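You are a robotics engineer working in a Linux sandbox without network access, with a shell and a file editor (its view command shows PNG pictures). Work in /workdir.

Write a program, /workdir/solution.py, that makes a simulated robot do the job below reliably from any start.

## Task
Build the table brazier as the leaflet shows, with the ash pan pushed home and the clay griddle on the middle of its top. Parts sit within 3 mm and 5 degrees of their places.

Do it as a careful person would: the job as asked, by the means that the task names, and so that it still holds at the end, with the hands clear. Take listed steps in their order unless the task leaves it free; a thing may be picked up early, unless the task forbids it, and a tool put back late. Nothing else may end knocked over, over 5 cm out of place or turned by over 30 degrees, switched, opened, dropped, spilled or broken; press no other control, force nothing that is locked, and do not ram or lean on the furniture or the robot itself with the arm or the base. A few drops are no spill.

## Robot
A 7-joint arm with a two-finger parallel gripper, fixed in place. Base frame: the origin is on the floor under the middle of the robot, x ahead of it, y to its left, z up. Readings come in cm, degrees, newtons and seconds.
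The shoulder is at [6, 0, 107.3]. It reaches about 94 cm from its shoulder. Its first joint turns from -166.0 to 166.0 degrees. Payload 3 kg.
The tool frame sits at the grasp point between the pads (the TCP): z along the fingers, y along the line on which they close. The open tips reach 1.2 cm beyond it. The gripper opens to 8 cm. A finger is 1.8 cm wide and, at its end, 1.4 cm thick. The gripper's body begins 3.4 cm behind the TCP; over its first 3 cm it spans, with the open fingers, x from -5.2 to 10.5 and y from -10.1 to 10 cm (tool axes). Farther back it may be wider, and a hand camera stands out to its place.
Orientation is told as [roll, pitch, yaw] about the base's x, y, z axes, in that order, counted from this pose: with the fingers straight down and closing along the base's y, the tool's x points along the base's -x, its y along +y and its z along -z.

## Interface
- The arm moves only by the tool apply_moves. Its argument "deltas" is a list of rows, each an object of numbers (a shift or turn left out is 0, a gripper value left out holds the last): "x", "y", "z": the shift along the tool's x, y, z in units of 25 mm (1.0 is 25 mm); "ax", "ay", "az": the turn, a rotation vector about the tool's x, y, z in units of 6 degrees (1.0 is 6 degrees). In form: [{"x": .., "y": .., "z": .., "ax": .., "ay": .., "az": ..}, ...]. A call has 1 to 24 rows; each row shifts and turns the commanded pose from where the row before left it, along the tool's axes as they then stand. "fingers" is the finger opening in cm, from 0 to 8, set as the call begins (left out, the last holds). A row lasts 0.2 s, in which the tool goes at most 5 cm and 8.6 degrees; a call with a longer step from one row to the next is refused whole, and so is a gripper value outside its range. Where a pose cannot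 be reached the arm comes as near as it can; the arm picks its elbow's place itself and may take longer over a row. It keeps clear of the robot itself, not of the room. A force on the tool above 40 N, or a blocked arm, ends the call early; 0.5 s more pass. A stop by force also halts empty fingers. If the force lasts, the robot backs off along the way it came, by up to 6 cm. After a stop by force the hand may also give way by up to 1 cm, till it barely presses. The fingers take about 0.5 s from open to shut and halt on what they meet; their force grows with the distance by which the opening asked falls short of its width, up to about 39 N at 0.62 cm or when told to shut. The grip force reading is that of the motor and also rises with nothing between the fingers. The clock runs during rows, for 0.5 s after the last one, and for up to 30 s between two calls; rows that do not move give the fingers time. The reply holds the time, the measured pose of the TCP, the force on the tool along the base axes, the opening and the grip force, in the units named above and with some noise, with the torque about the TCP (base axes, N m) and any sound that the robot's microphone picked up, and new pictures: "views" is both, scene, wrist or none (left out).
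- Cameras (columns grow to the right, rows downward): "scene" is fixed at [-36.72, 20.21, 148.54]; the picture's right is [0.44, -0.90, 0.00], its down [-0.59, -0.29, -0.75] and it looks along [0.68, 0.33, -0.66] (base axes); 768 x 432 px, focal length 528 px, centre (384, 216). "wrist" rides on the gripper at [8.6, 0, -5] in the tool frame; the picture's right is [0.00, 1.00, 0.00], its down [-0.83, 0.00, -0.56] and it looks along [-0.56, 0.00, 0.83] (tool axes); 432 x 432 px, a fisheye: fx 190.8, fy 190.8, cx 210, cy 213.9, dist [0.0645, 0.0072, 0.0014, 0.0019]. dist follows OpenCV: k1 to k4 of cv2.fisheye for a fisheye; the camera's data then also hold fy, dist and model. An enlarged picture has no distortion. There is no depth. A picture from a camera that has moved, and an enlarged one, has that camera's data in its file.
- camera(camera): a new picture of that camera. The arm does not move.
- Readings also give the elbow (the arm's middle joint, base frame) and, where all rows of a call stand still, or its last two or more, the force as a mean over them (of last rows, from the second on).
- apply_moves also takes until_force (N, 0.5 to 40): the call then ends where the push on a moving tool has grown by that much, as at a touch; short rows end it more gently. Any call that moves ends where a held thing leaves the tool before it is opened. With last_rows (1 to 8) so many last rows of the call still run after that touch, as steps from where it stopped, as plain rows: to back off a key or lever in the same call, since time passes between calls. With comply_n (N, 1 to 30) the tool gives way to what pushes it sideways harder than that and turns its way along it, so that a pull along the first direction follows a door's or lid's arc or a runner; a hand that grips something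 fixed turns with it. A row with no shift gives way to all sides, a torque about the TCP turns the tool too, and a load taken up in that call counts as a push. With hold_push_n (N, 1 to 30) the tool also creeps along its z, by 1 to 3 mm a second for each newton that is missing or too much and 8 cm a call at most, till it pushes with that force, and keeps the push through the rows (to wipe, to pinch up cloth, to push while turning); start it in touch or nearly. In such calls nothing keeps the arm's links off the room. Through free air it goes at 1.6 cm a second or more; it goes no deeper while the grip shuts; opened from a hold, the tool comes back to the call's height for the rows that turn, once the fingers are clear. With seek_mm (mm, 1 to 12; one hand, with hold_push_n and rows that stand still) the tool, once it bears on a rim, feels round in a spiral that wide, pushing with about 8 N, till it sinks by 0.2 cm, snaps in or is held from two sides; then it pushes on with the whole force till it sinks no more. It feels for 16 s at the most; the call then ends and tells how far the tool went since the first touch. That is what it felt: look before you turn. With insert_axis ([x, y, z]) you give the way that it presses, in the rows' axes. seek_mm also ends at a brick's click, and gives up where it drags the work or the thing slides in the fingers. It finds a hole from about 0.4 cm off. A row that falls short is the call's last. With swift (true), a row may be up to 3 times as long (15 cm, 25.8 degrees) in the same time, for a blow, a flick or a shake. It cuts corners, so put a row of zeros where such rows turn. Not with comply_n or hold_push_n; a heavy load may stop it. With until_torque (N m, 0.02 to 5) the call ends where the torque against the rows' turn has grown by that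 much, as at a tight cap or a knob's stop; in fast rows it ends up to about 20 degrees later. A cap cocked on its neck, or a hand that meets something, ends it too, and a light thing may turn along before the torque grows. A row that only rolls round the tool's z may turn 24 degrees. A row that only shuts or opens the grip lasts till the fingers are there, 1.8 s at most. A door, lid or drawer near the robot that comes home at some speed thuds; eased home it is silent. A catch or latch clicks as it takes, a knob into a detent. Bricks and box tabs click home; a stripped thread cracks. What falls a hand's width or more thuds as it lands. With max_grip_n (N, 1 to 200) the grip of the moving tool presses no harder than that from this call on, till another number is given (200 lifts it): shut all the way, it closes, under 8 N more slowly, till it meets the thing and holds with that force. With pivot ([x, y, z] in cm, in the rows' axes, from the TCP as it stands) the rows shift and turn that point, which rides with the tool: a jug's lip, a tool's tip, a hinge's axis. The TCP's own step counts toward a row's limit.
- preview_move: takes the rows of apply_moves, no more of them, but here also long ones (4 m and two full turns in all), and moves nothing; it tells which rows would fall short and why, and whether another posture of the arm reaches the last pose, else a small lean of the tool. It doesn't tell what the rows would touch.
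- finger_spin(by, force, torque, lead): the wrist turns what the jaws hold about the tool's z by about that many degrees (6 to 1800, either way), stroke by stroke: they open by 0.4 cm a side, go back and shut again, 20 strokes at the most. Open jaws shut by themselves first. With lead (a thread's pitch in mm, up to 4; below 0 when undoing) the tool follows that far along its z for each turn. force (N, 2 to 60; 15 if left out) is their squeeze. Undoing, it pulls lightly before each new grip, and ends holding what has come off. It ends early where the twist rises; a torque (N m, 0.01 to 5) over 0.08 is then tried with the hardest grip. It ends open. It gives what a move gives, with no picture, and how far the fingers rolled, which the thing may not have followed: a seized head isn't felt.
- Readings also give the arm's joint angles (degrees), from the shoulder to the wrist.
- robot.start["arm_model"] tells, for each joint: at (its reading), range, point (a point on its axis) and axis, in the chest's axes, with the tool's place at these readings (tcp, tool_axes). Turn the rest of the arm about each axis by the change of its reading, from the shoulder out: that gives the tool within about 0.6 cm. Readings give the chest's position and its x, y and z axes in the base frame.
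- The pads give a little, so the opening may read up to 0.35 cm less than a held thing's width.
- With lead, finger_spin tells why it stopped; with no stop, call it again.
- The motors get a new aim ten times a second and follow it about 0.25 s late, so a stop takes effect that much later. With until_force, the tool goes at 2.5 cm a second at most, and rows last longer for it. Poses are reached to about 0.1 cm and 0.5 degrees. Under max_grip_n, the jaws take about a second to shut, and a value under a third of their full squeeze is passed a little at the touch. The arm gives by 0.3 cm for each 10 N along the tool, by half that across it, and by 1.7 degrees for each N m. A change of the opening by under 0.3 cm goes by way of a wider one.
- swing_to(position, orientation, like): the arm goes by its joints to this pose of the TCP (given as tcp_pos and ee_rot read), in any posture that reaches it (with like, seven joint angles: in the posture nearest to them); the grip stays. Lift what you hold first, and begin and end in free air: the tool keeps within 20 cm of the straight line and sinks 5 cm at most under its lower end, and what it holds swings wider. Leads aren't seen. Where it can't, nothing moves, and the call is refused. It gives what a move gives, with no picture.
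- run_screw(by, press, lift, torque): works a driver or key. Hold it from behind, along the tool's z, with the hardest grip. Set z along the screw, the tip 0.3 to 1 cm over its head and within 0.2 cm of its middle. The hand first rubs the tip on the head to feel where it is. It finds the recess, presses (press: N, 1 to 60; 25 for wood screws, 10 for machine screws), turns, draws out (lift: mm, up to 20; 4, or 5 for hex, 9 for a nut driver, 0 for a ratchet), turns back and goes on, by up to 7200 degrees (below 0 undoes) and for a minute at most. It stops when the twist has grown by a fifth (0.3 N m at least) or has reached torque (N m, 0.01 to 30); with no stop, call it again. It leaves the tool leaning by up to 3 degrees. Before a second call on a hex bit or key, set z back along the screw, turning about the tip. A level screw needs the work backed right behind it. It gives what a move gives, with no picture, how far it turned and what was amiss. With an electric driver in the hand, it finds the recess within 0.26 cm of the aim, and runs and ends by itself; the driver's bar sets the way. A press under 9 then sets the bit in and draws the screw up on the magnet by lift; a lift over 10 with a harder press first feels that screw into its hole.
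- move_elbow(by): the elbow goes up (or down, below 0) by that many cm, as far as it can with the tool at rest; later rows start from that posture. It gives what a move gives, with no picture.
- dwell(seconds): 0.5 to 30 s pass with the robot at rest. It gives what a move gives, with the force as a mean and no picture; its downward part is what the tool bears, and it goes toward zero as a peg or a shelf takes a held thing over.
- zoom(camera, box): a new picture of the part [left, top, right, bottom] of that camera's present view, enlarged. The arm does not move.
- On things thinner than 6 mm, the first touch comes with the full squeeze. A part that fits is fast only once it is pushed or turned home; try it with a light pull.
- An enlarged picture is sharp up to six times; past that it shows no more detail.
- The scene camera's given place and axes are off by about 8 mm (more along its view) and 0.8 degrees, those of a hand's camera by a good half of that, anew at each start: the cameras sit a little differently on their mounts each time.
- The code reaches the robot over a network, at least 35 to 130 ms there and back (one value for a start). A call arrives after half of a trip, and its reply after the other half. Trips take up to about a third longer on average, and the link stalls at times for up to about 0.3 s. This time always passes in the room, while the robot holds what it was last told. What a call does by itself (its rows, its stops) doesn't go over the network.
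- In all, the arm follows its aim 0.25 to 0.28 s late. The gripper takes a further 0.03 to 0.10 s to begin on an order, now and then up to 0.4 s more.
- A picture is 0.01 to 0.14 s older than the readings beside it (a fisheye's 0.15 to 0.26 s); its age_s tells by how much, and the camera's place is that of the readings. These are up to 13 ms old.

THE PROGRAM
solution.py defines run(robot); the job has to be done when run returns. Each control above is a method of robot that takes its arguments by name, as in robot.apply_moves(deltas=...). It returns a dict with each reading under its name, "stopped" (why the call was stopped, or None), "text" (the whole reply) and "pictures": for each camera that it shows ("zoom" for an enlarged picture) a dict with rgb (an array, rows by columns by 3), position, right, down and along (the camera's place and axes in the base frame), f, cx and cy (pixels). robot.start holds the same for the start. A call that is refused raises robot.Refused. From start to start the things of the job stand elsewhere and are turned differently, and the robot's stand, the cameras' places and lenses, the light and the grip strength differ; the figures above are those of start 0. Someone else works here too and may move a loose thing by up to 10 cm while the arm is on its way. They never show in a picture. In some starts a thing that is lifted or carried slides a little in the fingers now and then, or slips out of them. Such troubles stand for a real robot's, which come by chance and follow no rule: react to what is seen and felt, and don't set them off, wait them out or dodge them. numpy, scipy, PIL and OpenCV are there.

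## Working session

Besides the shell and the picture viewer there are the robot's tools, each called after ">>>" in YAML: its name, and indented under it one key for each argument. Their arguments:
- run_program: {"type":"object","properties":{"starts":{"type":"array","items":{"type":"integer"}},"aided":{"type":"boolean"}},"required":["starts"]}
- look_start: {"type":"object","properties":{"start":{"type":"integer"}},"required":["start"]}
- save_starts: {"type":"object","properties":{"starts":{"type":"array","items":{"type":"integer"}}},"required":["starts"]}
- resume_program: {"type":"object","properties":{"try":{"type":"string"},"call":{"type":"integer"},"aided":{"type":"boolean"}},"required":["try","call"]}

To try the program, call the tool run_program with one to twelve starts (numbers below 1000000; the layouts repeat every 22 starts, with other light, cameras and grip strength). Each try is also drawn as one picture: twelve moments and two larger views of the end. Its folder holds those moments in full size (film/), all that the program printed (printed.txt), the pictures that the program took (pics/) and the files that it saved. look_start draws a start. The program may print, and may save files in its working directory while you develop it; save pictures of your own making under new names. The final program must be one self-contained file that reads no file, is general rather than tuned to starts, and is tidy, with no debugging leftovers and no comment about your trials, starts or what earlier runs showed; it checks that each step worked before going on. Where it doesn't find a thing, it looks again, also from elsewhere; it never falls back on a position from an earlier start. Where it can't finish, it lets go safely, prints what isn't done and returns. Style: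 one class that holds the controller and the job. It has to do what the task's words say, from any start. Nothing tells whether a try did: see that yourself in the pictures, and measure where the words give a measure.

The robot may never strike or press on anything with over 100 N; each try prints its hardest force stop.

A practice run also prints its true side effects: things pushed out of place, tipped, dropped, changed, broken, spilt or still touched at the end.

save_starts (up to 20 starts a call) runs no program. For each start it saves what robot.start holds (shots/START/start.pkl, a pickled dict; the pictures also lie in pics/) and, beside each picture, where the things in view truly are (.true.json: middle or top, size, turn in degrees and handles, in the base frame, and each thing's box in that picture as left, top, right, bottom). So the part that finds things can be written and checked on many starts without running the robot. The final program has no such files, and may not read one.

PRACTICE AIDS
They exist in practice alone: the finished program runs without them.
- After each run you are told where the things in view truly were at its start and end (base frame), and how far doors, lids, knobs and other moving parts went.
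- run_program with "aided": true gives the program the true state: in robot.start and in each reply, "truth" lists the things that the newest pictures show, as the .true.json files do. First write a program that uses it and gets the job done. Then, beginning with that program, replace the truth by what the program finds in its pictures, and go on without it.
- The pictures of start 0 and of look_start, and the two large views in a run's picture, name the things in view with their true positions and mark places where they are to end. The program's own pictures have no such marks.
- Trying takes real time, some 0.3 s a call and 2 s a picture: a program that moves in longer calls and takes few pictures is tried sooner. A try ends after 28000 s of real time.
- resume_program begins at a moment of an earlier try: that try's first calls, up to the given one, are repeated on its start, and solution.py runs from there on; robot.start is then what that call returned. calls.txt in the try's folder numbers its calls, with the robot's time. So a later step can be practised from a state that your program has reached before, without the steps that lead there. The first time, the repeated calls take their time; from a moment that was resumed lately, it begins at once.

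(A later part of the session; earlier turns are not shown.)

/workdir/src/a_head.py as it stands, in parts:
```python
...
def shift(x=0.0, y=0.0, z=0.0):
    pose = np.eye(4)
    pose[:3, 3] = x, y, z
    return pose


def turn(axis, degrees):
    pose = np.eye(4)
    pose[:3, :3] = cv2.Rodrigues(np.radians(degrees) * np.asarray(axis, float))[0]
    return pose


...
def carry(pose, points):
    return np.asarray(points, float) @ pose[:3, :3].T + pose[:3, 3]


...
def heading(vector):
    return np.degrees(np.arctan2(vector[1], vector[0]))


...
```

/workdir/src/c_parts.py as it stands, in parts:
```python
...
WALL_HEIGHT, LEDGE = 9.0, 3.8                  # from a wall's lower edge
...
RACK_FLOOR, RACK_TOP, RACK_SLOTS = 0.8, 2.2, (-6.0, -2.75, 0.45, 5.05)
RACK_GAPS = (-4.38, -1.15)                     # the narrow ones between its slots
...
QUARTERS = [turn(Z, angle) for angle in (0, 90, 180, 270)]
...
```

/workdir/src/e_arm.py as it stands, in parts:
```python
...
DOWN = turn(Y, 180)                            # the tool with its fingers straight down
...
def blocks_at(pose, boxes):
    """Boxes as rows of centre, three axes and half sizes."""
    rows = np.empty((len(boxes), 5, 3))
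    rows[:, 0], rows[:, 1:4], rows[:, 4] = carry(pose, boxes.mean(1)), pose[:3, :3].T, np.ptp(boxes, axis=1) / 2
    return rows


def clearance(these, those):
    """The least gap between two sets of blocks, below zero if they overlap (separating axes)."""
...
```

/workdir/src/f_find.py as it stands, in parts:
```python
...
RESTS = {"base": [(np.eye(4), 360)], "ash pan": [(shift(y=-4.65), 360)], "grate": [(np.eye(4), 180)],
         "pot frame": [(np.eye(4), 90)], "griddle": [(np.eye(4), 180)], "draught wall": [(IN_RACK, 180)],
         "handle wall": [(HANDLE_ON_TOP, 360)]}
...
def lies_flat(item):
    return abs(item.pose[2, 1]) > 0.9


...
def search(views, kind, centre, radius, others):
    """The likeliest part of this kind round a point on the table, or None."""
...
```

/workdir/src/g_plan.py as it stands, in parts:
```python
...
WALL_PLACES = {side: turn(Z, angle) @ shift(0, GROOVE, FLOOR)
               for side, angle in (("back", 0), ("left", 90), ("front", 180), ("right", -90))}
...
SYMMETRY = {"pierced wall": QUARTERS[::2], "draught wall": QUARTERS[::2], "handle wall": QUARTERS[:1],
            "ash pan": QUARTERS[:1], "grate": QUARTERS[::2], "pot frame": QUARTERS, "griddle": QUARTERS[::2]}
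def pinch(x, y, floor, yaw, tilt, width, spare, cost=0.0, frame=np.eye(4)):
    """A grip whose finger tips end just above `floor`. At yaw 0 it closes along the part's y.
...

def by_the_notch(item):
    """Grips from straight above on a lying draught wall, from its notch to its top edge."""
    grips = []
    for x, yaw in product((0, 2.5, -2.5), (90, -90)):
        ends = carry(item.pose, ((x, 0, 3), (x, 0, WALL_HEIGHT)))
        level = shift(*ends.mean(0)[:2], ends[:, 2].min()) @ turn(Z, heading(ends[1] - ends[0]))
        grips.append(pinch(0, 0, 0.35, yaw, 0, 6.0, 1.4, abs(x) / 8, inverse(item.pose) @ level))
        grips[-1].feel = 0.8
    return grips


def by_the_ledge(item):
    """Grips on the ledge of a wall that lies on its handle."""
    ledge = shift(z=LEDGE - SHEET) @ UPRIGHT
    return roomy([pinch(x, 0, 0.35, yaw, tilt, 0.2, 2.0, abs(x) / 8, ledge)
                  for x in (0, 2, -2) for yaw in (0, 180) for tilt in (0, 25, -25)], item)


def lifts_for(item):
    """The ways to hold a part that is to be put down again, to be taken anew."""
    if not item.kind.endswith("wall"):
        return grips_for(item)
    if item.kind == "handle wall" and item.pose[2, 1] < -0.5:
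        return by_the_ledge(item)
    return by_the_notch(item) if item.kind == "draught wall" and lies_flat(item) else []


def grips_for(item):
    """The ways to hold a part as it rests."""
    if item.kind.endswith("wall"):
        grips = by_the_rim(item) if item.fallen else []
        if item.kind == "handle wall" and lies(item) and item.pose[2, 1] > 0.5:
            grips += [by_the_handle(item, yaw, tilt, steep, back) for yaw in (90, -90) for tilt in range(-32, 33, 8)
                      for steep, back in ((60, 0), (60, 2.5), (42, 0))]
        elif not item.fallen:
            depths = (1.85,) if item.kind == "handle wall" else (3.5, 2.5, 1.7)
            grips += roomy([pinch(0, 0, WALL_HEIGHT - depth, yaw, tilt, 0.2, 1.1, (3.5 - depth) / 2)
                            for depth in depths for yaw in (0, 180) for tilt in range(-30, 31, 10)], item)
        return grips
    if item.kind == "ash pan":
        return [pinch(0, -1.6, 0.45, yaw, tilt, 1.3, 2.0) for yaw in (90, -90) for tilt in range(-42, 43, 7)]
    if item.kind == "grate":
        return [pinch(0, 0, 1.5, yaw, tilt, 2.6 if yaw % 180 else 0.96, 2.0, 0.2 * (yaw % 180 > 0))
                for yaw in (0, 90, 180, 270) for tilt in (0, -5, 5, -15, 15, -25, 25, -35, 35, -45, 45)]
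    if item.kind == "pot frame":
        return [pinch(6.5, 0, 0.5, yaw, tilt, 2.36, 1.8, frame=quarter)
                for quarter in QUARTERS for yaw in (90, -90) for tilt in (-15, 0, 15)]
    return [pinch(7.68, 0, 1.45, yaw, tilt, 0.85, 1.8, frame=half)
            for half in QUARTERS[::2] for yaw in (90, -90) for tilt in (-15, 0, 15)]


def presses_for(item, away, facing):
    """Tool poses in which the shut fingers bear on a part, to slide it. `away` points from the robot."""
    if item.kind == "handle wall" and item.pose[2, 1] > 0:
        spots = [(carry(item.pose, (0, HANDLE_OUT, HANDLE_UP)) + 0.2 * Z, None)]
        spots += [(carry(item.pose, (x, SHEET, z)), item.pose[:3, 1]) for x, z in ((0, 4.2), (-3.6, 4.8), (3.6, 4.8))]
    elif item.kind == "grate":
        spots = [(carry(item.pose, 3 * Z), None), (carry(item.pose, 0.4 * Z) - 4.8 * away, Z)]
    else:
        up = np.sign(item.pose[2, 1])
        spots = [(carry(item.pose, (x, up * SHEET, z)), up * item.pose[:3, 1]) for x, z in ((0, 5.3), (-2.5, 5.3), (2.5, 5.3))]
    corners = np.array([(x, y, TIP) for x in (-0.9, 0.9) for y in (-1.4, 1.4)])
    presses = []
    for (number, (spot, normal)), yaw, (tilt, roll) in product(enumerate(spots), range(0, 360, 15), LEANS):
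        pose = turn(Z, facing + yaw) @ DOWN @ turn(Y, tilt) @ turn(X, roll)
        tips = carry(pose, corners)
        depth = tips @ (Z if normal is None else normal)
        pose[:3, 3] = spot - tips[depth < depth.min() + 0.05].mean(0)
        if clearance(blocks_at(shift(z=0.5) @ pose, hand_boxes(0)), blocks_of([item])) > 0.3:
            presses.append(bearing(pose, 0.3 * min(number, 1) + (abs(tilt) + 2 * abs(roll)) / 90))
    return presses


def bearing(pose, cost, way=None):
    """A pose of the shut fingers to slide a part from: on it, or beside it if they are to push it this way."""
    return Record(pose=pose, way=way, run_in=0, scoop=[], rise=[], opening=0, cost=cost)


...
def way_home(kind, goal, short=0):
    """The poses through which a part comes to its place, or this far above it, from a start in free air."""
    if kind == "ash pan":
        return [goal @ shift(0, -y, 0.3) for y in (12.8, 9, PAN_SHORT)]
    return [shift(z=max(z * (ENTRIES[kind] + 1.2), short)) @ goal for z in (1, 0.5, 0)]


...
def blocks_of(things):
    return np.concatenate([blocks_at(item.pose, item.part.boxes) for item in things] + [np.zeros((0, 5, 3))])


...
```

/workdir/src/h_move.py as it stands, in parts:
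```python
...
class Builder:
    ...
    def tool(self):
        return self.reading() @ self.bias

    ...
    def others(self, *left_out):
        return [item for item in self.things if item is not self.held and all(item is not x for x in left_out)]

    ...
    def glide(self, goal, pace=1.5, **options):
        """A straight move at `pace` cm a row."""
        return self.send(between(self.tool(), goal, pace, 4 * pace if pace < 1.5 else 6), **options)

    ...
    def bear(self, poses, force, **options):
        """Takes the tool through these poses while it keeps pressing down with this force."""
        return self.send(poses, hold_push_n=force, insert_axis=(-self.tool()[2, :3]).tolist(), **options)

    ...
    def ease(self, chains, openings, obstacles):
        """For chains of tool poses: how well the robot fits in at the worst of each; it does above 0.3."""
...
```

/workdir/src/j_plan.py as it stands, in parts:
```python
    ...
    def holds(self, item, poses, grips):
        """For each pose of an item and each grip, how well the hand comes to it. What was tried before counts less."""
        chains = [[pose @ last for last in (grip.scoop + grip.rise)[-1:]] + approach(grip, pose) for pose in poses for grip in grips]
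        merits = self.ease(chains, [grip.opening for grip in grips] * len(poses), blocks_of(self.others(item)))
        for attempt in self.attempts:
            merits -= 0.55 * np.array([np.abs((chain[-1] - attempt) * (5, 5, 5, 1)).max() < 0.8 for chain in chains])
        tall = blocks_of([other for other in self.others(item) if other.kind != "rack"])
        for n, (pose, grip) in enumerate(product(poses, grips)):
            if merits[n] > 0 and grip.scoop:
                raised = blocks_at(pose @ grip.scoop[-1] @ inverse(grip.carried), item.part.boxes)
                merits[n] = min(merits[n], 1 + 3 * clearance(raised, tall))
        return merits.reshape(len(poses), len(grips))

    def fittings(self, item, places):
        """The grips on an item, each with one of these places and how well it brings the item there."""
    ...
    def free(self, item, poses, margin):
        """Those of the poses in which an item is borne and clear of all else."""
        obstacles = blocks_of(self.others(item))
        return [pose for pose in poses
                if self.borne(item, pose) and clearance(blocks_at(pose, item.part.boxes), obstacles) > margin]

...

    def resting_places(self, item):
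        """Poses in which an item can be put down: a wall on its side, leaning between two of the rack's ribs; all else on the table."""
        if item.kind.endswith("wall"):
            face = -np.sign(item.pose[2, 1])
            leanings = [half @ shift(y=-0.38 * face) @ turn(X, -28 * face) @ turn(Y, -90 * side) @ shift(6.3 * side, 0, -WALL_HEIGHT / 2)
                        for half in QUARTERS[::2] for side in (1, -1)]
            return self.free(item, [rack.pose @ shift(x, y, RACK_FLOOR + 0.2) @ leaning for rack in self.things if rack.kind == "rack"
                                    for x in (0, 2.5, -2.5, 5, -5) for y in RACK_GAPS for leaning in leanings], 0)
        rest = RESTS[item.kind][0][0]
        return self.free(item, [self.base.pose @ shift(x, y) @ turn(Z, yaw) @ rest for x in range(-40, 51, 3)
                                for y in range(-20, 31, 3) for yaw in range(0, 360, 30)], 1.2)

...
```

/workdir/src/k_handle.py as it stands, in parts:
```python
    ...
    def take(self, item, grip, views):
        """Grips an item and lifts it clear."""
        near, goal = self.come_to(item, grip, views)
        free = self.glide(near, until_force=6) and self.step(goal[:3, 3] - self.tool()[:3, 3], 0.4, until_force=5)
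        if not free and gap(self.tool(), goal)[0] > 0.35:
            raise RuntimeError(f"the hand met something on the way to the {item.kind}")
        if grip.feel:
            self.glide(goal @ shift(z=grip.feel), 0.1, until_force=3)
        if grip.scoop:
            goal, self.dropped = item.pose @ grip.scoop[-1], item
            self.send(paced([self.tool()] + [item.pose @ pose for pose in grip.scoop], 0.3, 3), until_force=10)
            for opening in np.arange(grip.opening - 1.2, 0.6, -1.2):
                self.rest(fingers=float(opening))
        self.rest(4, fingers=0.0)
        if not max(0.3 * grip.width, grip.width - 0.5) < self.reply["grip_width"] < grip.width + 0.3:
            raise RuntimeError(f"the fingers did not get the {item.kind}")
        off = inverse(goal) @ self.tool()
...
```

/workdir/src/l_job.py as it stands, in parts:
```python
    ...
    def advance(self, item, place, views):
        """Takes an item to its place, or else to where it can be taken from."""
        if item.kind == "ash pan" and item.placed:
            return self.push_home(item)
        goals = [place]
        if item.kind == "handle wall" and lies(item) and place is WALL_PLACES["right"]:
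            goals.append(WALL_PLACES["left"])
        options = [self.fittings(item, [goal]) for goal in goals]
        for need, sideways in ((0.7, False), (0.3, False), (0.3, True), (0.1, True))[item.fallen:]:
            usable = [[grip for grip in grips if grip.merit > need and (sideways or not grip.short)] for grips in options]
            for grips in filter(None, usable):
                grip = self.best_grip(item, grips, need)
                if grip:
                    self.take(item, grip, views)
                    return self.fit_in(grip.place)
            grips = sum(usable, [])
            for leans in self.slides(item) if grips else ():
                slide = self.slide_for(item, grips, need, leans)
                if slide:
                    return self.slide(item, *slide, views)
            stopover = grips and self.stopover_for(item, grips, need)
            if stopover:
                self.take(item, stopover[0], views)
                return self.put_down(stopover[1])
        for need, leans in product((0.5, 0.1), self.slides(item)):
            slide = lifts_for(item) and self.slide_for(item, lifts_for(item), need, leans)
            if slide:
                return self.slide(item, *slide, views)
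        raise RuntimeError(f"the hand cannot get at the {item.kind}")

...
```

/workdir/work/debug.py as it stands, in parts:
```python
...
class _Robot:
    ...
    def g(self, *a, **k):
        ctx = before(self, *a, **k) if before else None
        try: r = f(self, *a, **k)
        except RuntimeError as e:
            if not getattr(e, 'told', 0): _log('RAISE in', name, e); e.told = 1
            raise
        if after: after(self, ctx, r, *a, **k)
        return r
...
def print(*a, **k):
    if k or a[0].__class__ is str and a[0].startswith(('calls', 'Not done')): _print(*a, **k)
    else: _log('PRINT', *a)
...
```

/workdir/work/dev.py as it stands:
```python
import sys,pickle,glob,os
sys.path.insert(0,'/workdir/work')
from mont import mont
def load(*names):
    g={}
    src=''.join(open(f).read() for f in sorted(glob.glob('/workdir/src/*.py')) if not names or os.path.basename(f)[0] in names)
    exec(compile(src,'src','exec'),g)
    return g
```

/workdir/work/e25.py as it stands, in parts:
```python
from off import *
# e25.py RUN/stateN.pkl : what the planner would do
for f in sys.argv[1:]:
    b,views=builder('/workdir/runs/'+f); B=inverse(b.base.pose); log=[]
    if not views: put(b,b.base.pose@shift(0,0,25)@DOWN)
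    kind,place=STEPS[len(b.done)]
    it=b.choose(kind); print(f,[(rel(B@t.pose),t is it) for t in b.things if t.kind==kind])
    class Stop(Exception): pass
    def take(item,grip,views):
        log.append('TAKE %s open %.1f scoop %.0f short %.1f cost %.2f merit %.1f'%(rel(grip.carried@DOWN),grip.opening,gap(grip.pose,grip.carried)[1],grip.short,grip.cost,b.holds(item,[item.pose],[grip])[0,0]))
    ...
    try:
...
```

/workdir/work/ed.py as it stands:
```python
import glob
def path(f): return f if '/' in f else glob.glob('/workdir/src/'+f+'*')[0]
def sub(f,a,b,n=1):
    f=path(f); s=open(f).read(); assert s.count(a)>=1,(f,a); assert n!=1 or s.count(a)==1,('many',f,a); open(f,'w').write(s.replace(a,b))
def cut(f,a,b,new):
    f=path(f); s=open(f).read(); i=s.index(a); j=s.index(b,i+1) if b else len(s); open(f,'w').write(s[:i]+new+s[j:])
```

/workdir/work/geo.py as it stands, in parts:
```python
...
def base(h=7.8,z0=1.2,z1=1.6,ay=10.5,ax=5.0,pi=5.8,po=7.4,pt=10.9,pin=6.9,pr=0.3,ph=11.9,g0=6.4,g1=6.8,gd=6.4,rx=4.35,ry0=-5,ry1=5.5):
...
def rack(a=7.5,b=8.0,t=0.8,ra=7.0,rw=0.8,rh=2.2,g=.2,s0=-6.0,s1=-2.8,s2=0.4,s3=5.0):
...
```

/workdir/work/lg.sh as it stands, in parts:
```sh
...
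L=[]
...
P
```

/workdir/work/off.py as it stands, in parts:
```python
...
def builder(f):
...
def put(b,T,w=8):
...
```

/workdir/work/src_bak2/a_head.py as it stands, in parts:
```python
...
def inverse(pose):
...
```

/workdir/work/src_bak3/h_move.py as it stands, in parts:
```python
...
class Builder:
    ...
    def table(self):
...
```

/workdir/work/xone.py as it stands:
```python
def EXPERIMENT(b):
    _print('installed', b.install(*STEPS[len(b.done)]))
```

```bash
cd /workdir/work; ./lg.sh 055 '' 170 150 | grep -vE 'BASE|ROUND|PRINT' | awk '!/^ #/ || /fingers|uf|STOP|thud/' | cut -c1-150 | head -100
```

```text
INSTALL draught wall call 126 cpu 1
REMEASURE draught wall True (17.06 -3.91 3.77 | 113.5 0.0 173.6) change (0.02 0.21 0.16 | 1.7 0.0 -0.2) err [-0. -0.1 -0. ] tilt 114/114 d001_re_draug
SLIDE draught wall (17.10 2.55 2.91 | 0.0 -0.0 165.0) [-0. 6. 0.] 
 #133 t296.3 15 {fingers: 0.0} (17.13 2.60 8.88 | 0.1 -0.0 165.4) F [0.3, 0.5, -0.4] w 0.0 16.8 
REMEASURE draught wall True (17.07 -3.91 3.77 | 113.5 -0.1 173.5) change (-0.01 0.00 0.00 | 0.0 0.0 0.1) err [-0. -0.1 -0. ] tilt 114/114 d002_re_drau
 #136 t300.2 7 {uf: 5} (17.15 2.75 3.56 | 0.1 -0.0 165.2) F [-0.1, -0.7, -0.4] w 0.0 16.1 
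 #137 t302.8 24 {uf: 4} (17.05 2.78 2.95 | 0.1 -0.0 165.3) F [0.4, -0.1, 0.7] w 0.0 16.2 STOP 10
 #140 t310.0 4 {uf: 10} (17.06 8.70 5.41 | 0.1 -0.0 165.2) F [0.4, -0.2, -0.1] w 0.0 16.5
REMEASURE draught wall True (17.18 0.90 1.16 | 96.5 -0.1 173.4) change (-0.16 -2.86 -0.04 | -17.1 -0.1 0.1) err [-0. -0.1 0. ] tilt 96/95 d003_re_drau
TAKE draught wall (0.00 1.15 5.87 | -96.5 -0.0 -0.1) open 7.4 scoop 0 short 0.0
 #148 t334.5 21 {fingers: 7.4} (17.82 6.82 7.75 | -0.1 0.1 173.5) F [-0.1, 0.0, 0.2] w 7.35 0.1 
REMEASURE draught wall True (17.21 0.86 1.02 | 95.5 -0.0 173.4) change (-0.03 -0.14 -0.02 | -1.0 0.0 -0.1) err [-0. -0.1 -0. ] tilt 96/95 d004_re_drau
 #151 t337.7 3 {uf: 6} (17.90 6.95 4.06 | -0.7 -0.0 173.5) F [-0.2, 0.3, 0.0] w 7.35 0.1
 #152 t339.7 7 {uf: 5} (17.88 6.99 1.53 | -0.8 -0.0 173.5) F [0.0, -1.0, -0.5] w 7.35 0.2 
 #153 t341.0 8 {uf: 3} (17.88 6.98 1.39 | -0.7 -0.0 173.4) F [-0.6, -0.4, 0.1] w 7.35 0.0 STOP 3
 #154 t342.6 4 {fingers: 0.0} (17.89 6.98 1.42 | -0.9 -0.0 173.5) F [-0.37, -0.18, 0.43] w 5.92 20.5
 #155 t343.7 7 {uf: 15} (17.85 6.92 1.87 | -1.0 0.1 173.5) F [-0.4, -0.4, 1.0] w 0.01 16.4 STOP 3: the held thing left the tool 
RAISE in glide the draught wall slipped out of the fingers
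 #156 t345.9 6 {uf: 10, fingers: 1.51} (17.69 6.90 5.92 | -1.0 0.1 173.5) F [0.2, 0.3, 0.0] w 1.51 0.2
AGAIN call 156
REMEASURE rack True (18.05 -6.71 0.05 | -0.0 0.0 -6.3) change (-0.00 0.01 -0.00 | 0.0 0.0 -0.0) err [-0. -0.1 -0.1] tilt 0/0 d005_re_rack
REMEASURE grate True (34.53 21.32 0.05 | 0.0 0.0 111.2) change (0.05 0.02 -0.00 | 0.0 0.0 -0.1) err [-0.2 -0. -0.1] tilt 0/0 d006_re_grate
FOUND draught wall 0.97 (17.19 1.81 0.01 | 89.6 0.3 173.4) fallen True placed False err [-0.1 -0.1 -0.2] tilt 90/90 d007_again
REMEASURE draught wall True (17.16 1.84 0.18 | 90.0 0.1 173.3) change (0.04 0.17 0.02 | 0.4 -0.0 0.3) err [-0.1 -0. -0. ] tilt 90/90 d008_re_draught_w
TAKE draught wall (2.50 1.50 6.00 | -90.0 0.0 0.1) open 7.4 scoop 0 short 0.0
 #169 t388.0 16 {fingers: 7.4} (15.30 8.27 7.65 | -0.1 -0.0 173.5) F [0.6, -0.6, -0.2] w 7.42 0.0 
REMEASURE draught wall True (17.19 1.84 0.17 | 90.0 -0.2 173.3) change (-0.03 -0.02 0.00 | -0.1 -0.0 0.2) err [-0.1 -0.1 -0. ] tilt 90/90 d009_re_drau
 #172 t391.2 3 {uf: 6} (15.46 8.06 4.15 | 0.3 -0.4 173.4) F [-0.1, 0.3, 0.1] w 7.42 0.1
 #173 t393.2 7 {uf: 5} (15.40 8.36 1.63 | 0.3 -0.4 173.4) F [-1.1, 0.2, -0.3] w 7.42 0.1 
 #174 t395.1 8 {uf: 3} (15.33 8.26 1.34 | 0.0 -0.3 173.3) F [0.2, 0.7, 0.2] w 7.42 0.2 STOP 6
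 #175 t396.7 4 {fingers: 0.0} (15.35 8.23 1.35 | 0.0 -0.3 173.6) F [-0.13, -0.04, 0.24] w 5.92 21.2
 #176 t398.5 6 {uf: 15} @(17.17 1.87 3.18 | 90.0 -0.3 173.5) F [-0.3, 0.0, -1.8] w 5.92 21.0
SIGHT draught wall base (0.00 0.00 0.00 | 0.0 0.0 0.0) item (17.18 1.92 3.17 | 90.5 -0.2 173.5) from grip (0.09 -0.03 -0.32 | -0.4 0.0 -0.0) [1.00/128
 #180 t407.9 7 {uf: 6} @(15.75 -8.31 8.69 | 89.6 -61.8 84.1) F [0.5, 0.4, -0.7] w 5.93 20.8 STOP 5
 #182 t411.0 5 {uf: 6} (21.82 -8.69 10.08 | -0.8 -62.1 84.2) F [-0.1, -0.1, -0.3] w 0.0 16.2 STOP 5: the held thing left the tool 
RAISE in glide the draught wall slipped out of the fingers
 #183 t413.2 5 {uf: 10, fingers: 1.5} (21.67 -8.68 14.14 | -0.9 -62.0 84.3) F [0.1, -0.3, -0.6] w 1.48 0.1
AGAIN call 183
 route -0.7 32
REMEASURE rack True (18.11 -6.80 0.06 | -0.0 0.0 -6.3) change (0.01 -0.05 -0.00 | -0.0 -0.0 0.1) err [-0.1 -0.1 -0.1] tilt 0/0 d011_re_rack
REMEASURE ash pan True (37.99 -13.68 0.06 | -0.0 0.0 3.2) change (-0.18 0.10 -0.00 | -0.0 0.0 0.9) err [ 0.3 -0.6 -0.1] tilt 0/0 d012_re_ash_pan
FOUND draught wall 0.95 (16.63 -2.75 2.39 | 91.1 -0.5 83.7) fallen True placed False err [-0. -0.1 -0.1] tilt 91/90 d013_again
REMEASURE draught wall True (16.62 -2.70 2.38 | 90.1 -0.0 83.6) change (0.05 -0.01 -0.02 | -1.1 -0.1 -0.4) err [-0. -0.1 -0. ] tilt 90/90 d014_re_drau
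TAKE draught wall (2.50 1.50 6.00 | -90.1 0.0 -0.0) open 7.4 scoop 0 short 0.0
 #196 t457.6 9 {fingers: 7.4} (22.82 -0.83 9.89 | -0.3 0.1 83.6) F [-0.8, 0.1, 0.6] w 7.35 0.1 
REMEASURE draught wall True (16.63 -2.71 2.37 | 90.0 -0.1 83.6) change (-0.01 -0.01 0.01 | -0.0 -0.0 0.1) err [-0. -0.1 -0. ] tilt 90/90 d015_re_draug
 #199 t460.8 3 {uf: 6} (22.95 -0.79 6.31 | 0.1 -0.2 83.7) F [-0.7, -0.1, 0.1] w 7.35 0.1
 #200 t462.8 7 {uf: 5} (22.77 -0.80 3.92 | 0.1 -0.2 83.7) F [-0.1, 1.1, 0.0] w 7.35 0.0 
 #201 t464.9 9 {uf: 3} (22.80 -0.77 3.55 | 0.1 -0.2 83.7) F [-0.1, -0.8, -0.3] w 7.35 0.0 STOP 7
 #202 t466.5 4 {fingers: 0.0} (22.80 -0.77 3.58 | 0.0 -0.3 83.7) F [-0.23, -0.23, 0.45] w 5.92 20.7
 #203 t468.3 6 {uf: 15} @(16.56 -2.78 5.26 | 90.0 -0.1 83.7) F [-0.9, 0.1, -1.3] w 5.92 20.9
SIGHT draught wall base (-0.00 0.00 0.00 | 0.0 0.0 0.0) item (16.55 -2.80 5.26 | 90.1 -0.0 83.8) from grip (0.07 -0.01 -0.28 | -0.1 0.3 -0.0) [0.98/12
 #207 t476.5 7 {uf: 6} @(15.93 -8.42 6.96 | 90.2 -61.8 83.4) F [-0.8, 0.8, -1.5] w 5.92 21.2 
 #208 t479.0 9 {uf: 4} @(15.92 -8.30 6.37 | 90.1 -61.7 83.4) F [0.7, -0.5, -0.3] w 5.92 20.9 STOP 9
 #209 t480.4 3 {fingers: 7.4} (21.87 -8.80 9.27 | 0.0 -62.0 83.3) F [0.03, 0.06, 0.09] w 7.38 0.0
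 #210 t483.4 5 {uf: 10} (21.82 -9.60 14.65 | 0.0 -62.0 83.3) F [0.2, 0.2, 0.0] w 7.38 0.1
 route -0.7 34
REMEASURE draught wall True (16.49 -4.76 2.43 | 90.3 0.0 80.4) change (-1.99 -5.20 0.17 | 0.3 -3.2 -62.0) err [-0.1 -0.1 -0. ] tilt 90/90 d017_re_drau
REMEASURE draught wall True (16.50 -4.76 2.43 | 90.4 0.0 80.4) change (0.00 0.01 0.00 | 0.1 -0.0 0.0) err [-0. -0.1 -0. ] tilt 90/90 d018_re_draught_w
TAKE draught wall (2.50 1.48 5.99 | -90.4 0.0 0.0) open 7.4 scoop 0 short 0.0
 #223 t522.6 9 {fingers: 7.4} (22.88 -3.20 9.89 | 0.2 0.0 80.6) F [0.1, 0.6, 0.2] w 7.38 0.1 
REMEASURE draught wall True (16.51 -4.77 2.42 | 90.3 -0.0 80.4) change (-0.01 -0.02 0.01 | -0.0 -0.0 0.0) err [-0.1 -0.1 -0. ] tilt 90/90 d019_re_drau
 #226 t526.0 3 {uf: 6} (22.73 -3.12 6.19 | 0.1 -0.1 80.5) F [-0.4, -0.2, 0.7] w 7.38 0.1
 #227 t527.8 6 {uf: 5} (22.82 -3.23 3.99 | 0.1 0.0 80.5) F [0.3, -0.2, 0.0] w 7.38 0.1
 #228 t529.7 10 {uf: 3} (22.83 -3.23 3.53 | 0.2 0.0 80.5) F [0.2, 0.0, 0.5] w 7.38 0.0 STOP 6
 #229 t531.3 4 {fingers: 0.0} (22.85 -3.22 3.55 | 0.1 -0.1 80.5) F [0.12, -0.09, 0.15] w 5.97 21.0
 #230 t533.3 7 {uf: 15} @(16.56 -4.74 5.44 | 90.5 -0.0 80.5) F [-0.2, 0.5, -1.1] w 5.97 20.7 
SIGHT draught wall base (-0.00 0.00 0.00 | 0.0 0.0 0.0) item (16.56 -4.78 5.36 | 90.2 -0.1 80.3) from grip (0.05 -0.00 -0.29 | 0.3 -0.1 0.2) [1.00/135
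 #234 t541.6 7 {uf: 6} @(15.91 -8.30 7.08 | 89.4 -61.8 84.2) F [0.0, -1.4, -0.5] w 5.97 20.7 
 #235 t544.0 10 {uf: 4} @(15.94 -8.30 6.35 | 89.7 -61.7 83.9) F [-0.1, -0.2, 0.2] w 5.97 20.9 STOP 9
 #236 t545.4 3 {fingers: 7.4} (21.84 -8.75 9.25 | -1.6 -62.1 85.0) F [-0.12, -0.3, -0.04] w 7.46 0.1
 #237 t548.4 5 {uf: 10} (21.79 -9.46 14.70 | -1.6 -62.0 85.0) F [-0.7, 0.2, -0.6] w 7.46 0.1
 route -0.7 26
REMEASURE draught wall False (15.92 -8.37 6.62 | 90.0 -62.0 83.7) change (0.00 -0.00 0.00 | -0.0 0.0 0.0) err [-2.4 -2. 4.2] tilt 90/90 d021_re_draugh
REMEASURE draught wall True (16.26 -5.33 2.62 | 91.7 -0.3 83.8) change (-2.09 -4.58 -0.00 | 1.7 0.1 -61.7) err [-0. -0.1 0.1] tilt 92/90 d022_re_draug
RAISE in locate the draught wall is not where it was
 #250 t581.5 5 {uf: 10, fingers: 8.0} (19.99 -5.22 19.51 | -0.0 -5.0 -37.7) F [0.9, -0.1, 0.0] w 7.94 0.1
AGAIN call 250
REMEASURE rack True (18.02 -6.81 0.05 | -0.0 0.0 -6.3) change (-0.06 -0.03 -0.00 | 0.0 -0.0 0.1) err [-0.1 -0.2 -0.1] tilt 0/0 d023_re_rack
REMEASURE ash pan True (37.84 -13.47 0.05 | -0.0 0.0 3.1) change (-0.11 0.20 -0.00 | 0.0 0.0 -0.2) err [ 0.4 -0.4 -0.1] tilt 0/0 d024_re_ash_pan
FOUND draught wall 0.86 (16.24 -5.36 2.40 | 90.9 -0.3 83.5) fallen True placed False err [-0.1 -0.1 -0.1] tilt 91/90 d025_again
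REMEASURE draught wall True (16.26 -5.29 2.44 | 90.8 0.2 83.7) change (0.06 0.04 0.01 | -0.1 0.2 -0.5) err [ 0. -0.1 -0. ] tilt 91/90 d026_re_draught_
TAKE draught wall (-0.00 1.46 5.98 | -90.8 -0.0 0.2) open 7.4 scoop 0 short 0.0
 #263 t621.9 10 {fingers: 7.4} (22.35 -5.90 9.79 | 0.0 -0.1 83.7) F [0.9, 0.1, -0.3] w 7.35 0.0 
REMEASURE draught wall True (16.21 -5.30 2.40 | 90.2 -0.0 83.7) change (-0.01 -0.04 -0.05 | -0.6 -0.0 0.2) err [-0. -0.1 -0. ] tilt 90/90 d027_re_drau
 #266 t625.2 3 {uf: 6} (22.20 -5.93 6.24 | -0.6 -0.2 83.6) F [-0.8, -0.7, -0.5] w 7.35 0.2
 #267 t627.2 7 {uf: 5} (22.07 -5.88 3.92 | -0.6 -0.2 83.6) F [0.3, 0.8, -0.1] w 7.35 0.0 
 #268 t628.8 10 {uf: 3} (22.11 -5.95 3.57 | -0.6 -0.2 83.6) F [-0.4, -0.4, 0.8] w 7.35 0.1 STOP 5
 #269 t630.4 4 {fingers: 0.0} (22.08 -5.91 3.56 | -0.6 -0.2 83.6) F [0.03, -0.29, 0.03] w 5.95 21.1
 #270 t632.2 6 {uf: 15} @(16.14 -5.29 5.39 | 90.2 0.1 83.6) F [-0.4, 0.4, -1.5] w 5.95 20.8
SIGHT draught wall base (0.00 0.00 0.00 | 0.0 0.0 0.0) item (16.15 -5.31 5.32 | 90.2 0.0 83.6) from grip (-0.01 -0.01 -0.22 | -0.1 -0.1 -0.0) [0.99/13
 #274 t640.0 7 {uf: 6} @(15.72 -10.32 7.02 | 89.9 61.9 83.8) F [0.7, -0.9, -0.6] w 5.95 21.2 
 #275 t642.5 10 {uf: 4} @(15.68 -10.32 6.44 | 90.1 61.9 84.0) F [-0.2, -0.4, 0.0] w 5.95 20.8 STOP 9
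 #276 t643.9 3 {fingers: 7.4} (21.75 -9.76 6.98 | -0.8 61.8 84.0) F [-0.17, -0.12, 0.06] w 7.47 0.1 heard: thud
 #277 t646.8 5 {uf: 10} (21.76 -8.99 12.42 | -0.8 61.8 84.0) F [-0.7, 0.6, 0.9] w 7.47 0.1 heard: thud
REMEASURE draught wall False (15.63 -10.30 6.61 | 90.0 62.0 83.7) change (0.00 0.00 0.00 | -0.0 0.0 -0.0) err [24.1 13.7 80.4] tilt 90/90 d029_re_drau
REMEASURE draught wall False (15.63 -10.30 6.61 | 90.0 62.0 83.7) change (0.00 0.00 0.00 | -0.0 0.0 -0.0) err [24.1 13.7 80.4] tilt 90/90 d030_re_drau
REMEASURE draught wall False (15.63 -10.30 6.61 | 90.0 62.0 83.7) change (0.00 0.00 0.00 | -0.0 0.0 -0.0) err [24.1 13.7 80.4] tilt 90/90 d031_re_drau
RAISE in locate the draught wall is not where it was
 #290 t676.6 5 {uf: 10, fingers: 8.0} (22.29 -9.82 23.55 | -0.0 9.5 19.4) F [-0.6, -0.3, 0.4] w 7.97 0.0
```

```bash
cd /workdir/work; cat > e32.py <<'P'
from off import *
seen=set()
for f in sorted(glob.glob('/workdir/runs/04[16]_*/log.txt')+glob.glob('/workdir/runs/051_*/log.txt')+glob.glob('/workdir/runs/034_*/log.txt')):
    m=re.search(r'INSTALL draught wall call (\d+)',open(f).read())
    if not m: continue
    try: b,_=builder(f[:-7]+'state%s.pkl'%m[1])
    except Exception as e: continue
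    key=tuple((b.base.pose[:2,3]/2).round())
    if key in seen: continue
    seen.add(key); put(b,b.base.pose@shift(0,0,25)@DOWN)
    it=[t for t in b.things if t.kind=='draught wall'][0]
    it.pose=b.base.pose@shift(17,2,0.12)@turn(X,90); it.fallen=True
    out=[]
    for short in (3.2,5,7):
        gs=[Record(**vars(g),place=WALL_PLACES['front']@tw) for g in by_the_notch(it) for tw in SYMMETRY[it.kind]]
        ch=np.array([[p@g.carried for p in way_home(it.kind,b.base.pose@g.place,short)] for g in gs])
        out.append(np.sort(b.ease(ch,7.4,blocks_of(b.others(it))))[::-1][:4].round(1))
    print(f[14:27],b.base.pose[:2,3].round(),round(heading(b.base.pose[:3,0])),*out)
P
python3 e32.py
```

```text
034_start100/ [24. 46.] 0 [ 0.7  0.5  0.3 -0.1] [ 0.7  0.5  0.3 -0.1] [ 0.7  0.5  0.3 -0.1]
034_start101/ [28. 51.] 0 [ 0.8  0.8  0.8 -0.1] [ 1.   1.   1.  -0.1] [ 1.5  1.5  1.2 -0.1]
034_start103/ [52. 26.] -45 [ 0.8 -0.1 -0.1 -0.1] [ 1.   0.8 -0.1 -0.1] [ 1.   0.8 -0.1 -0.1]
034_start107/ [49. 23.] -45 [ 0.5  0.3  0.1 -0.1] [ 0.5  0.3  0.1 -0.1] [ 0.5  0.3  0.1 -0.1]
034_start109/ [29. 55.] 0 [ 0.8  0.8  0.8 -0.1] [ 1.   1.   1.  -0.1] [ 1.5  1.5  1.5 -0.1]
034_start110/ [24. 56.] 0 [ 0.8 -0.1 -0.1 -0.1] [ 1.  -0.1 -0.1 -0.1] [ 1.5  1.4 -0.1 -0.1]
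034_start111/ [34. 46.] 0 [ 0.8  0.8  0.8 -0.1] [ 1.   1.   1.  -0.1] [ 1.5  1.5  1.3 -0.1]
041_start403/ [28. 46.] 0 [ 0.7  0.7  0.7 -0.1] [ 1.   1.   0.7 -0.1] [ 1.3  1.   0.7 -0.1]
041_start405/ [24. 51.] 1 [ 0.8  0.8  0.8 -0.1] [ 1.   1.   0.8 -0.1] [ 1.3  1.   0.8 -0.1]
046_start108/ [38. 47.] -45 [-0.1 -0.1 -0.1 -0.1] [-0.1 -0.1 -0.1 -0.1] [-0.1 -0.1 -0.1 -0.1]
```

```bash
cd /workdir/work; python3 - <<'P'
from ed import *
sub('g','''    """Grips from straight above on a lying draught wall, from its notch to its top edge."""''','''    """Grips from straight above on a lying draught wall, from its notch to its top edge; it is let go above the apron."""''')
sub('g',"        grips[-1].feel = 0.8","        grips[-1].feel, grips[-1].short = 0.8, 4.5")
cut('g','def lifts_for','def grips_for','')
sub('g','''        elif not item.fallen:
''','''        elif item.kind == "draught wall" and lies_flat(item):
            grips += by_the_notch(item)
        elif not item.fallen:
''')
sub('g','def presses_for','''def lifts_for(item):
    """The ways to hold a part that is to be put down again and taken anew."""
    if item.kind.endswith("wall"):
        return by_the_ledge(item) if item.kind == "handle wall" and item.pose[2, 1] < -0.5 else []
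    return grips_for(item)


def presses_for''')
cut('j','    def resting_places','        rest = RESTS','''    def resting_places(self, item):
        """Poses in which an item can be put down: on the table, but a wall on its side in the rack, to lean on its handle."""
        if item.kind == "handle wall":
            leanings = [half @ shift(y=-0.38) @ turn(X, -28) @ turn(Y, -90 * side) @ shift(6.3 * side, 0, -WALL_HEIGHT / 2)
                        for half in QUARTERS[::2] for side in (1, -1)]
            poses = [rack.pose @ shift(x, y, RACK_FLOOR + 0.2) @ leaning for rack in self.things if rack.kind == "rack"
                     for x in (0, 2.5, -2.5) for y in RACK_GAPS for leaning in leanings]
            return self.free(item, [pose for pose in poses if pose[:3, 1] @ self.table.pose[:3, 1] > 0], 0)
''')
sub('l',"(sideways or not grip.short)]","(sideways or grip.feel or not grip.short)]")
sub('k','''        if grip.feel:
            self.glide(goal @ shift(z=grip.feel), 0.1, until_force=3)
''','''        if grip.feel and not self.glide(goal @ shift(z=grip.feel), 0.1, until_force=3):
            self.bear([self.tool()] * 5, 9)
''')
P
python3 make.py 051_start301:125 xone.py
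```

```text
2187 lines
```

>>> resume_program:
  try: "051_start301"
  call: 125
  aided: true

```text
start 301: the program ran to its end; ended at 626 s after 98 calls; force stops 0; side effects: none; picture: runs/057_start301/film.png
truly, at the start (base frame, cm): pierced wall middle [58.3, 7.0, 79.3], turned -52.0 degrees; handle wall middle [60.9, 9.0, 79.3], turned -52.0 degrees; handle wall middle [76.1, 12.3, 75.5], turned -45.0 degrees; draught wall middle [55.7, 5.0, 79.3], turned -52.0 degrees; ash pan middle [72.2, -6.4, 75.7], turned -41.0 degrees; fire grate middle [91.9, 16.7, 75.5], turned -114.0 degrees; pot frame middle [44.9, 50.6, 75.0], turned -45.0 degrees; clay griddle middle [33.3, 35.6, 75.5], turned -25.0 degrees; hinge fork middle [15.4, 51.8, 76.8], turned -45.0 degrees; ring bracket middle [22.3, 59.2, 75.7], turned -41.0 degrees; brazier base middle [51.4, 25.2, 79.9], turned -45.0 degrees; column sleeve middle [9.5, 59.0, 77.7], turned -45.0 degrees
truly, at the end (base frame, cm): pierced wall middle [57.0, 30.8, 80.3], turned -45.0 degrees; handle wall middle [57.2, 21.3, 80.3], turned -135.0 degrees; handle wall middle [47.6, 31.0, 80.3], turned 45.0 degrees; draught wall middle [64.8, 13.9, 75.9], turned -51.0 degrees; ash pan middle [72.2, -6.4, 75.7], turned -41.0 degrees; fire grate middle [91.9, 16.7, 75.5], turned -114.0 degrees; pot frame middle [44.9, 50.6, 75.0], turned -45.0 degrees; clay griddle middle [33.3, 35.6, 75.5], turned -25.0 degrees; wall rack middle [60.3, 8.6, 75.1], turned -51.0 degrees; brazier base middle [51.4, 25.2, 79.9], turned -45.0 degrees; brazier leaflet middle [75.6, 45.2, 87.3], turned -45.0 degrees
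installed False
calls 223 t 625.9 real 369 cpu 234
```

```bash
cd /workdir/work; ./sm.sh 057;  ./lg.sh 057 '' 170 150 | grep -vE 'BASE|ROUND|PRINT' | cut -c1-170 | head -70
```

```text
== 057_start301 calls 223 t 625.9 real 369 cpu 234
| draug@126 <131 advance the hand cannot get at the draught wall> <138 advance the hand cannot get at the draught wall> <145 advance the hand cannot get at the draught wall> <152 advance the hand cannot get at the draught wall> <159 advance the hand cannot get at the draught wall> <166 advance the hand cannot get at the draught wall> <173 advance the hand cannot get at the draught wall> <180 advance the hand cannot get at the draught wall> <187 advance the hand cannot get at the draught wall> <194 advance the hand cannot get at the draught wall> <201 advance the hand cannot get at the draught wall> <208 advance the hand cannot get at the draught wall> <215 advance the hand cannot get at the draught wall> <222 advance the hand cannot get at the draught wall>
INSTALL draught wall call 126 cpu 0
 #127 t268.6 22 (16.56 0.58 15.08 | 0.2 -4.9 -31.8) F [0.6, -0.2, 0.0] w 1.48 0.1 
 #130 t272.9 13 (17.06 -0.64 15.01 | 0.1 -4.7 58.1) F [-0.2, 0.3, 0.1] w 1.48 0.0 
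REMEASURE draught wall True (17.04 -3.91 3.75 | 113.5 0.1 173.6) change (0.04 0.19 0.16 | 1.7 -0.0 -0.2) err [-0. -0.1 -0.1] tilt 114/114 d001_re_drau
RAISE in advance the hand cannot get at the draught wall
 #133 t290.9 6 {uf: 10, fingers: 2.98} (17.02 -0.80 18.93 | 0.1 -4.7 57.9) F [0.3, 0.4, -0.5] w 3.0 0.1
 #134 t294.5 13 (16.65 0.85 15.10 | -0.0 -5.2 -31.8) F [-0.1, 0.2, -0.2] w 3.0 0.0 
 #137 t298.9 13 (17.01 -0.55 14.91 | 0.1 -5.3 58.3) F [-0.6, -0.3, 0.4] w 3.0 0.1 
REMEASURE draught wall True (17.05 -3.93 3.78 | 113.5 -0.1 173.6) change (-0.01 0.02 -0.02 | 0.0 0.1 0.2) err [-0. -0.1 -0. ] tilt 114/114 d002_re_dra
RAISE in advance the hand cannot get at the draught wall
 #140 t320.3 5 {uf: 10, fingers: 4.5} (16.98 -0.60 18.83 | 0.1 -5.3 58.2) F [0.4, -0.6, -0.3] w 4.5 0.0
 #141 t323.9 13 (16.67 0.90 15.07 | -0.3 -5.2 -32.0) F [-0.6, 0.2, -0.3] w 4.5 0.0 
 #144 t328.4 13 (17.02 -0.63 15.01 | -0.1 -5.1 58.5) F [-0.8, 0.3, 0.3] w 4.5 0.0 
REMEASURE draught wall True (17.05 -3.91 3.74 | 113.5 -0.1 173.6) change (-0.00 -0.02 0.03 | -0.0 -0.0 -0.0) err [-0. -0.1 -0.1] tilt 114/114 d003_re_
RAISE in advance the hand cannot get at the draught wall
 #147 t347.3 5 {uf: 10, fingers: 6.0} (17.08 -0.67 19.06 | -0.1 -5.1 58.3) F [0.4, -0.2, 0.3] w 5.99 0.1
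 #148 t350.8 13 (16.58 0.96 15.11 | -0.0 -4.9 -32.0) F [-0.4, 0.2, -1.2] w 5.99 0.0 
 #151 t355.1 13 (17.04 -0.58 14.91 | -0.3 -4.9 58.3) F [-0.6, -0.1, -0.7] w 5.99 0.1 
REMEASURE draught wall True (17.05 -3.88 3.78 | 113.6 -0.1 173.5) change (0.01 0.05 0.01 | 0.0 -0.0 0.0) err [ 0. -0.1 -0. ] tilt 114/114 d004_re_drau
RAISE in advance the hand cannot get at the draught wall
 #154 t375.0 6 {uf: 10, fingers: 7.49} (17.07 -0.60 18.93 | -0.2 -5.0 58.6) F [-0.6, -0.1, 1.1] w 7.51 0.0
 #155 t378.5 13 (16.64 0.84 14.99 | 0.1 -5.0 -32.1) F [0.4, 0.4, 0.0] w 7.51 0.2 
 #158 t382.9 13 (17.04 -0.50 15.11 | 0.2 -5.3 58.2) F [-0.2, 0.3, 0.0] w 7.51 0.2 
REMEASURE draught wall True (17.06 -3.92 3.73 | 113.5 0.1 173.6) change (-0.02 -0.06 -0.01 | -0.1 -0.0 -0.2) err [-0. -0.1 -0.1] tilt 113/114 d005_re_
RAISE in advance the hand cannot get at the draught wall
 #161 t401.1 5 {uf: 10, fingers: 8.0} (17.03 -0.50 18.97 | 0.2 -5.3 58.0) F [-1.3, 0.3, -0.3] w 8.03 0.2
 #162 t404.7 13 (16.54 0.85 15.08 | -0.3 -5.0 -31.6) F [-0.4, 0.6, -0.1] w 8.03 0.2 
 #165 t409.0 13 (17.00 -0.60 15.07 | -0.4 -5.1 58.2) F [0.5, 0.4, 0.3] w 8.03 0.0 
REMEASURE draught wall True (17.05 -3.89 3.77 | 113.5 -0.0 173.6) change (0.01 0.05 0.01 | 0.1 0.0 0.1) err [ 0. -0.1 -0. ] tilt 114/114 d006_re_draug
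RAISE in advance the hand cannot get at the draught wall
 #168 t429.2 5 {uf: 10, fingers: 8.0} (16.95 -0.59 19.05 | -0.2 -5.2 58.1) F [-0.7, -0.1, -0.2] w 8.03 0.1
 #169 t432.7 13 (16.73 0.73 15.01 | -0.2 -5.1 -31.9) F [-0.7, 0.3, -0.5] w 8.03 0.2 
 #172 t437.0 13 (16.91 -0.48 15.02 | -0.2 -5.1 58.4) F [0.6, 0.8, 0.5] w 8.03 0.3 
REMEASURE draught wall True (17.06 -3.91 3.76 | 113.5 -0.0 173.6) change (-0.01 -0.01 -0.02 | 0.0 -0.0 0.0) err [-0. -0.1 -0. ] tilt 114/114 d007_re_d
RAISE in advance the hand cannot get at the draught wall
 #175 t456.8 5 {uf: 10, fingers: 8.0} (16.85 -0.58 18.99 | -0.1 -5.1 58.3) F [-0.6, 0.1, -0.5] w 8.03 0.1
 #176 t460.3 13 (16.79 0.82 15.07 | 0.2 -4.9 -31.8) F [-0.1, 0.7, 0.2] w 8.03 0.0 
 #179 t464.7 13 (16.90 -0.64 15.01 | 0.1 -5.0 58.5) F [0.0, 0.0, 0.5] w 8.03 0.1 
REMEASURE draught wall True (17.06 -3.88 3.74 | 113.4 0.0 173.6) change (0.00 -0.01 0.04 | -0.1 0.0 -0.0) err [ 0. -0.1 -0.1] tilt 113/114 d008_re_dra
RAISE in advance the hand cannot get at the draught wall
 #182 t484.1 6 {uf: 10, fingers: 8.0} (16.94 -0.48 19.07 | 0.1 -5.1 58.4) F [0.0, 1.0, -0.1] w 8.03 0.1
 #183 t487.6 13 (16.73 0.71 14.93 | -0.0 -5.0 -31.8) F [0.2, -0.3, 0.7] w 8.03 0.1 
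 #186 t491.9 13 (17.01 -0.48 15.05 | -0.2 -4.9 58.2) F [0.4, 0.6, -0.5] w 8.03 0.0 
REMEASURE draught wall True (17.04 -3.92 3.79 | 113.6 0.0 173.6) change (0.02 0.03 -0.05 | 0.1 -0.0 0.0) err [-0. -0.1 -0. ] tilt 114/114 d009_re_drau
RAISE in advance the hand cannot get at the draught wall
 #189 t509.3 6 {uf: 10, fingers: 8.0} (16.94 -0.41 19.00 | -0.2 -4.8 58.1) F [-0.2, -0.4, -0.5] w 8.03 0.1
 #190 t512.8 13 (16.70 0.78 15.02 | -0.0 -5.0 -31.8) F [-0.4, 0.2, 0.7] w 8.03 0.0 
 #193 t517.1 13 (16.92 -0.53 15.03 | -0.2 -5.0 58.5) F [-0.4, 0.6, 0.6] w 8.03 0.1 
REMEASURE draught wall True (17.05 -3.90 3.78 | 113.5 -0.1 173.6) change (-0.01 -0.00 0.02 | -0.0 0.0 0.1) err [-0. -0.1 -0. ] tilt 114/114 d010_re_dr
RAISE in advance the hand cannot get at the draught wall
 #196 t536.1 6 {uf: 10, fingers: 8.0} (16.85 -0.54 18.96 | -0.2 -5.0 58.3) F [0.0, -0.6, -0.6] w 8.03 0.0
 #197 t539.7 13 (16.72 0.83 15.10 | 0.1 -4.9 -32.0) F [-0.7, 0.3, 0.6] w 8.03 0.1 
 #200 t544.0 13 (17.04 -0.58 15.03 | -0.3 -5.0 58.6) F [-0.3, 0.3, -0.4] w 8.03 0.1 
REMEASURE draught wall True (17.04 -3.90 3.77 | 113.5 -0.0 173.5) change (0.02 -0.01 0.01 | -0.0 -0.0 -0.0) err [-0. -0.1 -0. ] tilt 114/114 d011_re_d
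RAISE in advance the hand cannot get at the draught wall
 #203 t564.1 5 {uf: 10, fingers: 8.0} (17.17 -0.67 19.01 | -0.2 -5.0 58.4) F [-0.1, -0.2, -0.4] w 8.03 0.1
 #204 t567.6 13 (16.60 0.91 15.03 | 0.2 -4.8 -31.8) F [-0.1, 0.1, 0.7] w 8.03 0.0 
 #207 t572.0 13 (16.92 -0.50 15.14 | -0.1 -4.9 58.3) F [0.7, 0.5, 0.1] w 8.03 0.0 
REMEASURE draught wall True (17.05 -3.93 3.74 | 113.5 0.1 173.6) change (-0.02 -0.04 -0.01 | -0.0 -0.0 -0.1) err [-0. -0.1 -0.1] tilt 113/114 d012_re_
RAISE in advance the hand cannot get at the draught wall
 #210 t590.9 5 {uf: 10, fingers: 8.0} (16.94 -0.46 19.04 | -0.0 -4.8 58.1) F [1.3, -0.7, -0.1] w 8.03 0.0
 #211 t594.4 13 (16.71 0.67 15.01 | 0.2 -4.9 -31.7) F [-0.1, 0.0, -0.6] w 8.03 0.1 
 #214 t598.8 13 (16.93 -0.55 15.01 | -0.2 -5.0 58.2) F [-0.9, 0.1, 0.3] w 8.03 0.0 
REMEASURE draught wall True (17.04 -3.93 3.76 | 113.5 0.0 173.6) change (0.01 0.01 -0.01 | 0.0 0.0 0.1) err [-0. -0.1 -0. ] tilt 114/114 d013_re_draug
RAISE in advance the hand cannot get at the draught wall
 #217 t617.2 5 {uf: 10, fingers: 8.0} (16.87 -0.41 18.94 | -0.2 -5.0 58.0) F [0.2, -0.1, 0.1] w 8.03 0.0
 #218 t620.7 13 (16.77 0.75 15.14 | -0.0 -5.3 -31.7) F [0.0, 0.0, 0.1] w 8.03 0.1 
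 #221 t625.1 13 (16.95 -0.50 14.97 | 0.3 -4.9 58.3) F [-0.5, 0.0, 0.1] w 8.03 0.0 
REMEASURE draught wall True (17.05 -3.91 3.76 | 113.6 -0.0 173.6) change (-0.01 0.01 0.02 | 0.0 0.0 0.1) err [-0. -0.1 -0. ] tilt 114/114 d014_re_drau
RAISE in advance the hand cannot get at the draught wall
```

```bash
cd /workdir/work; python3 - <<'P'
from ed import *
cut('g','def by_the_notch','def by_the_ledge','''def by_the_notch(item):
    """Grips from the notch to the top edge of a draught wall, for when it lies level. It is let go above the apron."""
    square = shift(z=6) @ turn(X, -90 * np.sign(item.pose[2, 1]))
    centre = item.pose @ square
    level = shift(*carry(centre, np.outer((3, -3), Y)).min(0) * Z + centre[:3, 3] * (1, 1, 0)) @ turn(Z, heading(centre[:3, 0]))
    grips = [pinch(x, 0, 0.35, yaw, 0, 6.0, 1.4, abs(x) / 8, square) for x in (0, 2.5, -2.5) for yaw in (0, 180)]
    return [Record(**{**vars(grip), "pose": inverse(item.pose) @ level @ inverse(square) @ grip.pose, "feel": 0.8, "short": 4.5})
            for grip in grips]


''')
sub('j','''                merits[n] = min(merits[n], 1 + 3 * clearance(raised, tall))
''','''                merits[n] = min(merits[n], 1 + 3 * clearance(raised, tall))
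            elif merits[n] > 0 and grip.feel and abs(pose[2, 1]) < 0.998:      # it lies level once nothing props it up
                merits[n] = min(merits[n], clearance(blocks_at(pose, item.part.boxes), blocks_of(self.others(item))) - 0.5)
''')
sub('g',"scoop=[], rise=[], opening=0, cost=cost)","feel=0, scoop=[], rise=[], opening=0, cost=cost)")
P
timeout 500 python3 e25.py 051_start301/state125.pkl 051_start301/state154.pkl 055_start301/state162.pkl 055_start301/state189.pkl; ls ../runs/055*/ | grep state | tr '\n' ' '
```

```text
051_start301/state125.pkl [('(17.05 -4.14 3.64 | 111.8 -0.1 173.5)', True)]
   4s SLIDE [ 4.   6.9 -0. ]  at (17.10 2.38 2.93 | 0.0 -0.0 165.0) TAKE (0.00 1.50 6.00 | 90.0 0.0 180.0) open 7.4 scoop 22 short 4.5 cost 0.00 merit 1.2
051_start301/state154.pkl [('(17.95 -0.83 1.25 | 96.9 0.0 173.5)', True)]
   3s SLIDE [ 1.   3.9 -0. ]  at (18.20 6.04 1.88 | -0.0 0.0 45.0) TAKE (0.00 1.50 6.00 | 90.0 0.0 180.0) open 7.4 scoop 7 short 4.5 cost 0.00 merit 1.1
055_start301/state162.pkl [('(17.19 1.81 0.01 | 89.6 0.3 173.4)', True)]
   0s TAKE (-2.50 1.50 6.00 | 90.0 0.0 180.0) open 7.4 scoop 1 short 4.5 cost 0.31 merit 0.9
055_start301/state189.pkl [('(16.63 -2.75 2.39 | 91.1 -0.5 83.7)', True)]
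   0s TAKE (0.00 1.50 6.00 | 90.0 0.0 180.0) open 7.4 scoop 1 short 4.5 cost 0.00 merit 0.3
state126.pkl state140.pkl state156.pkl state162.pkl state183.pkl state189.pkl state210.pkl state237.pkl state250.pkl state256.pkl state277.pkl state290.pkl state302.pkl 
```

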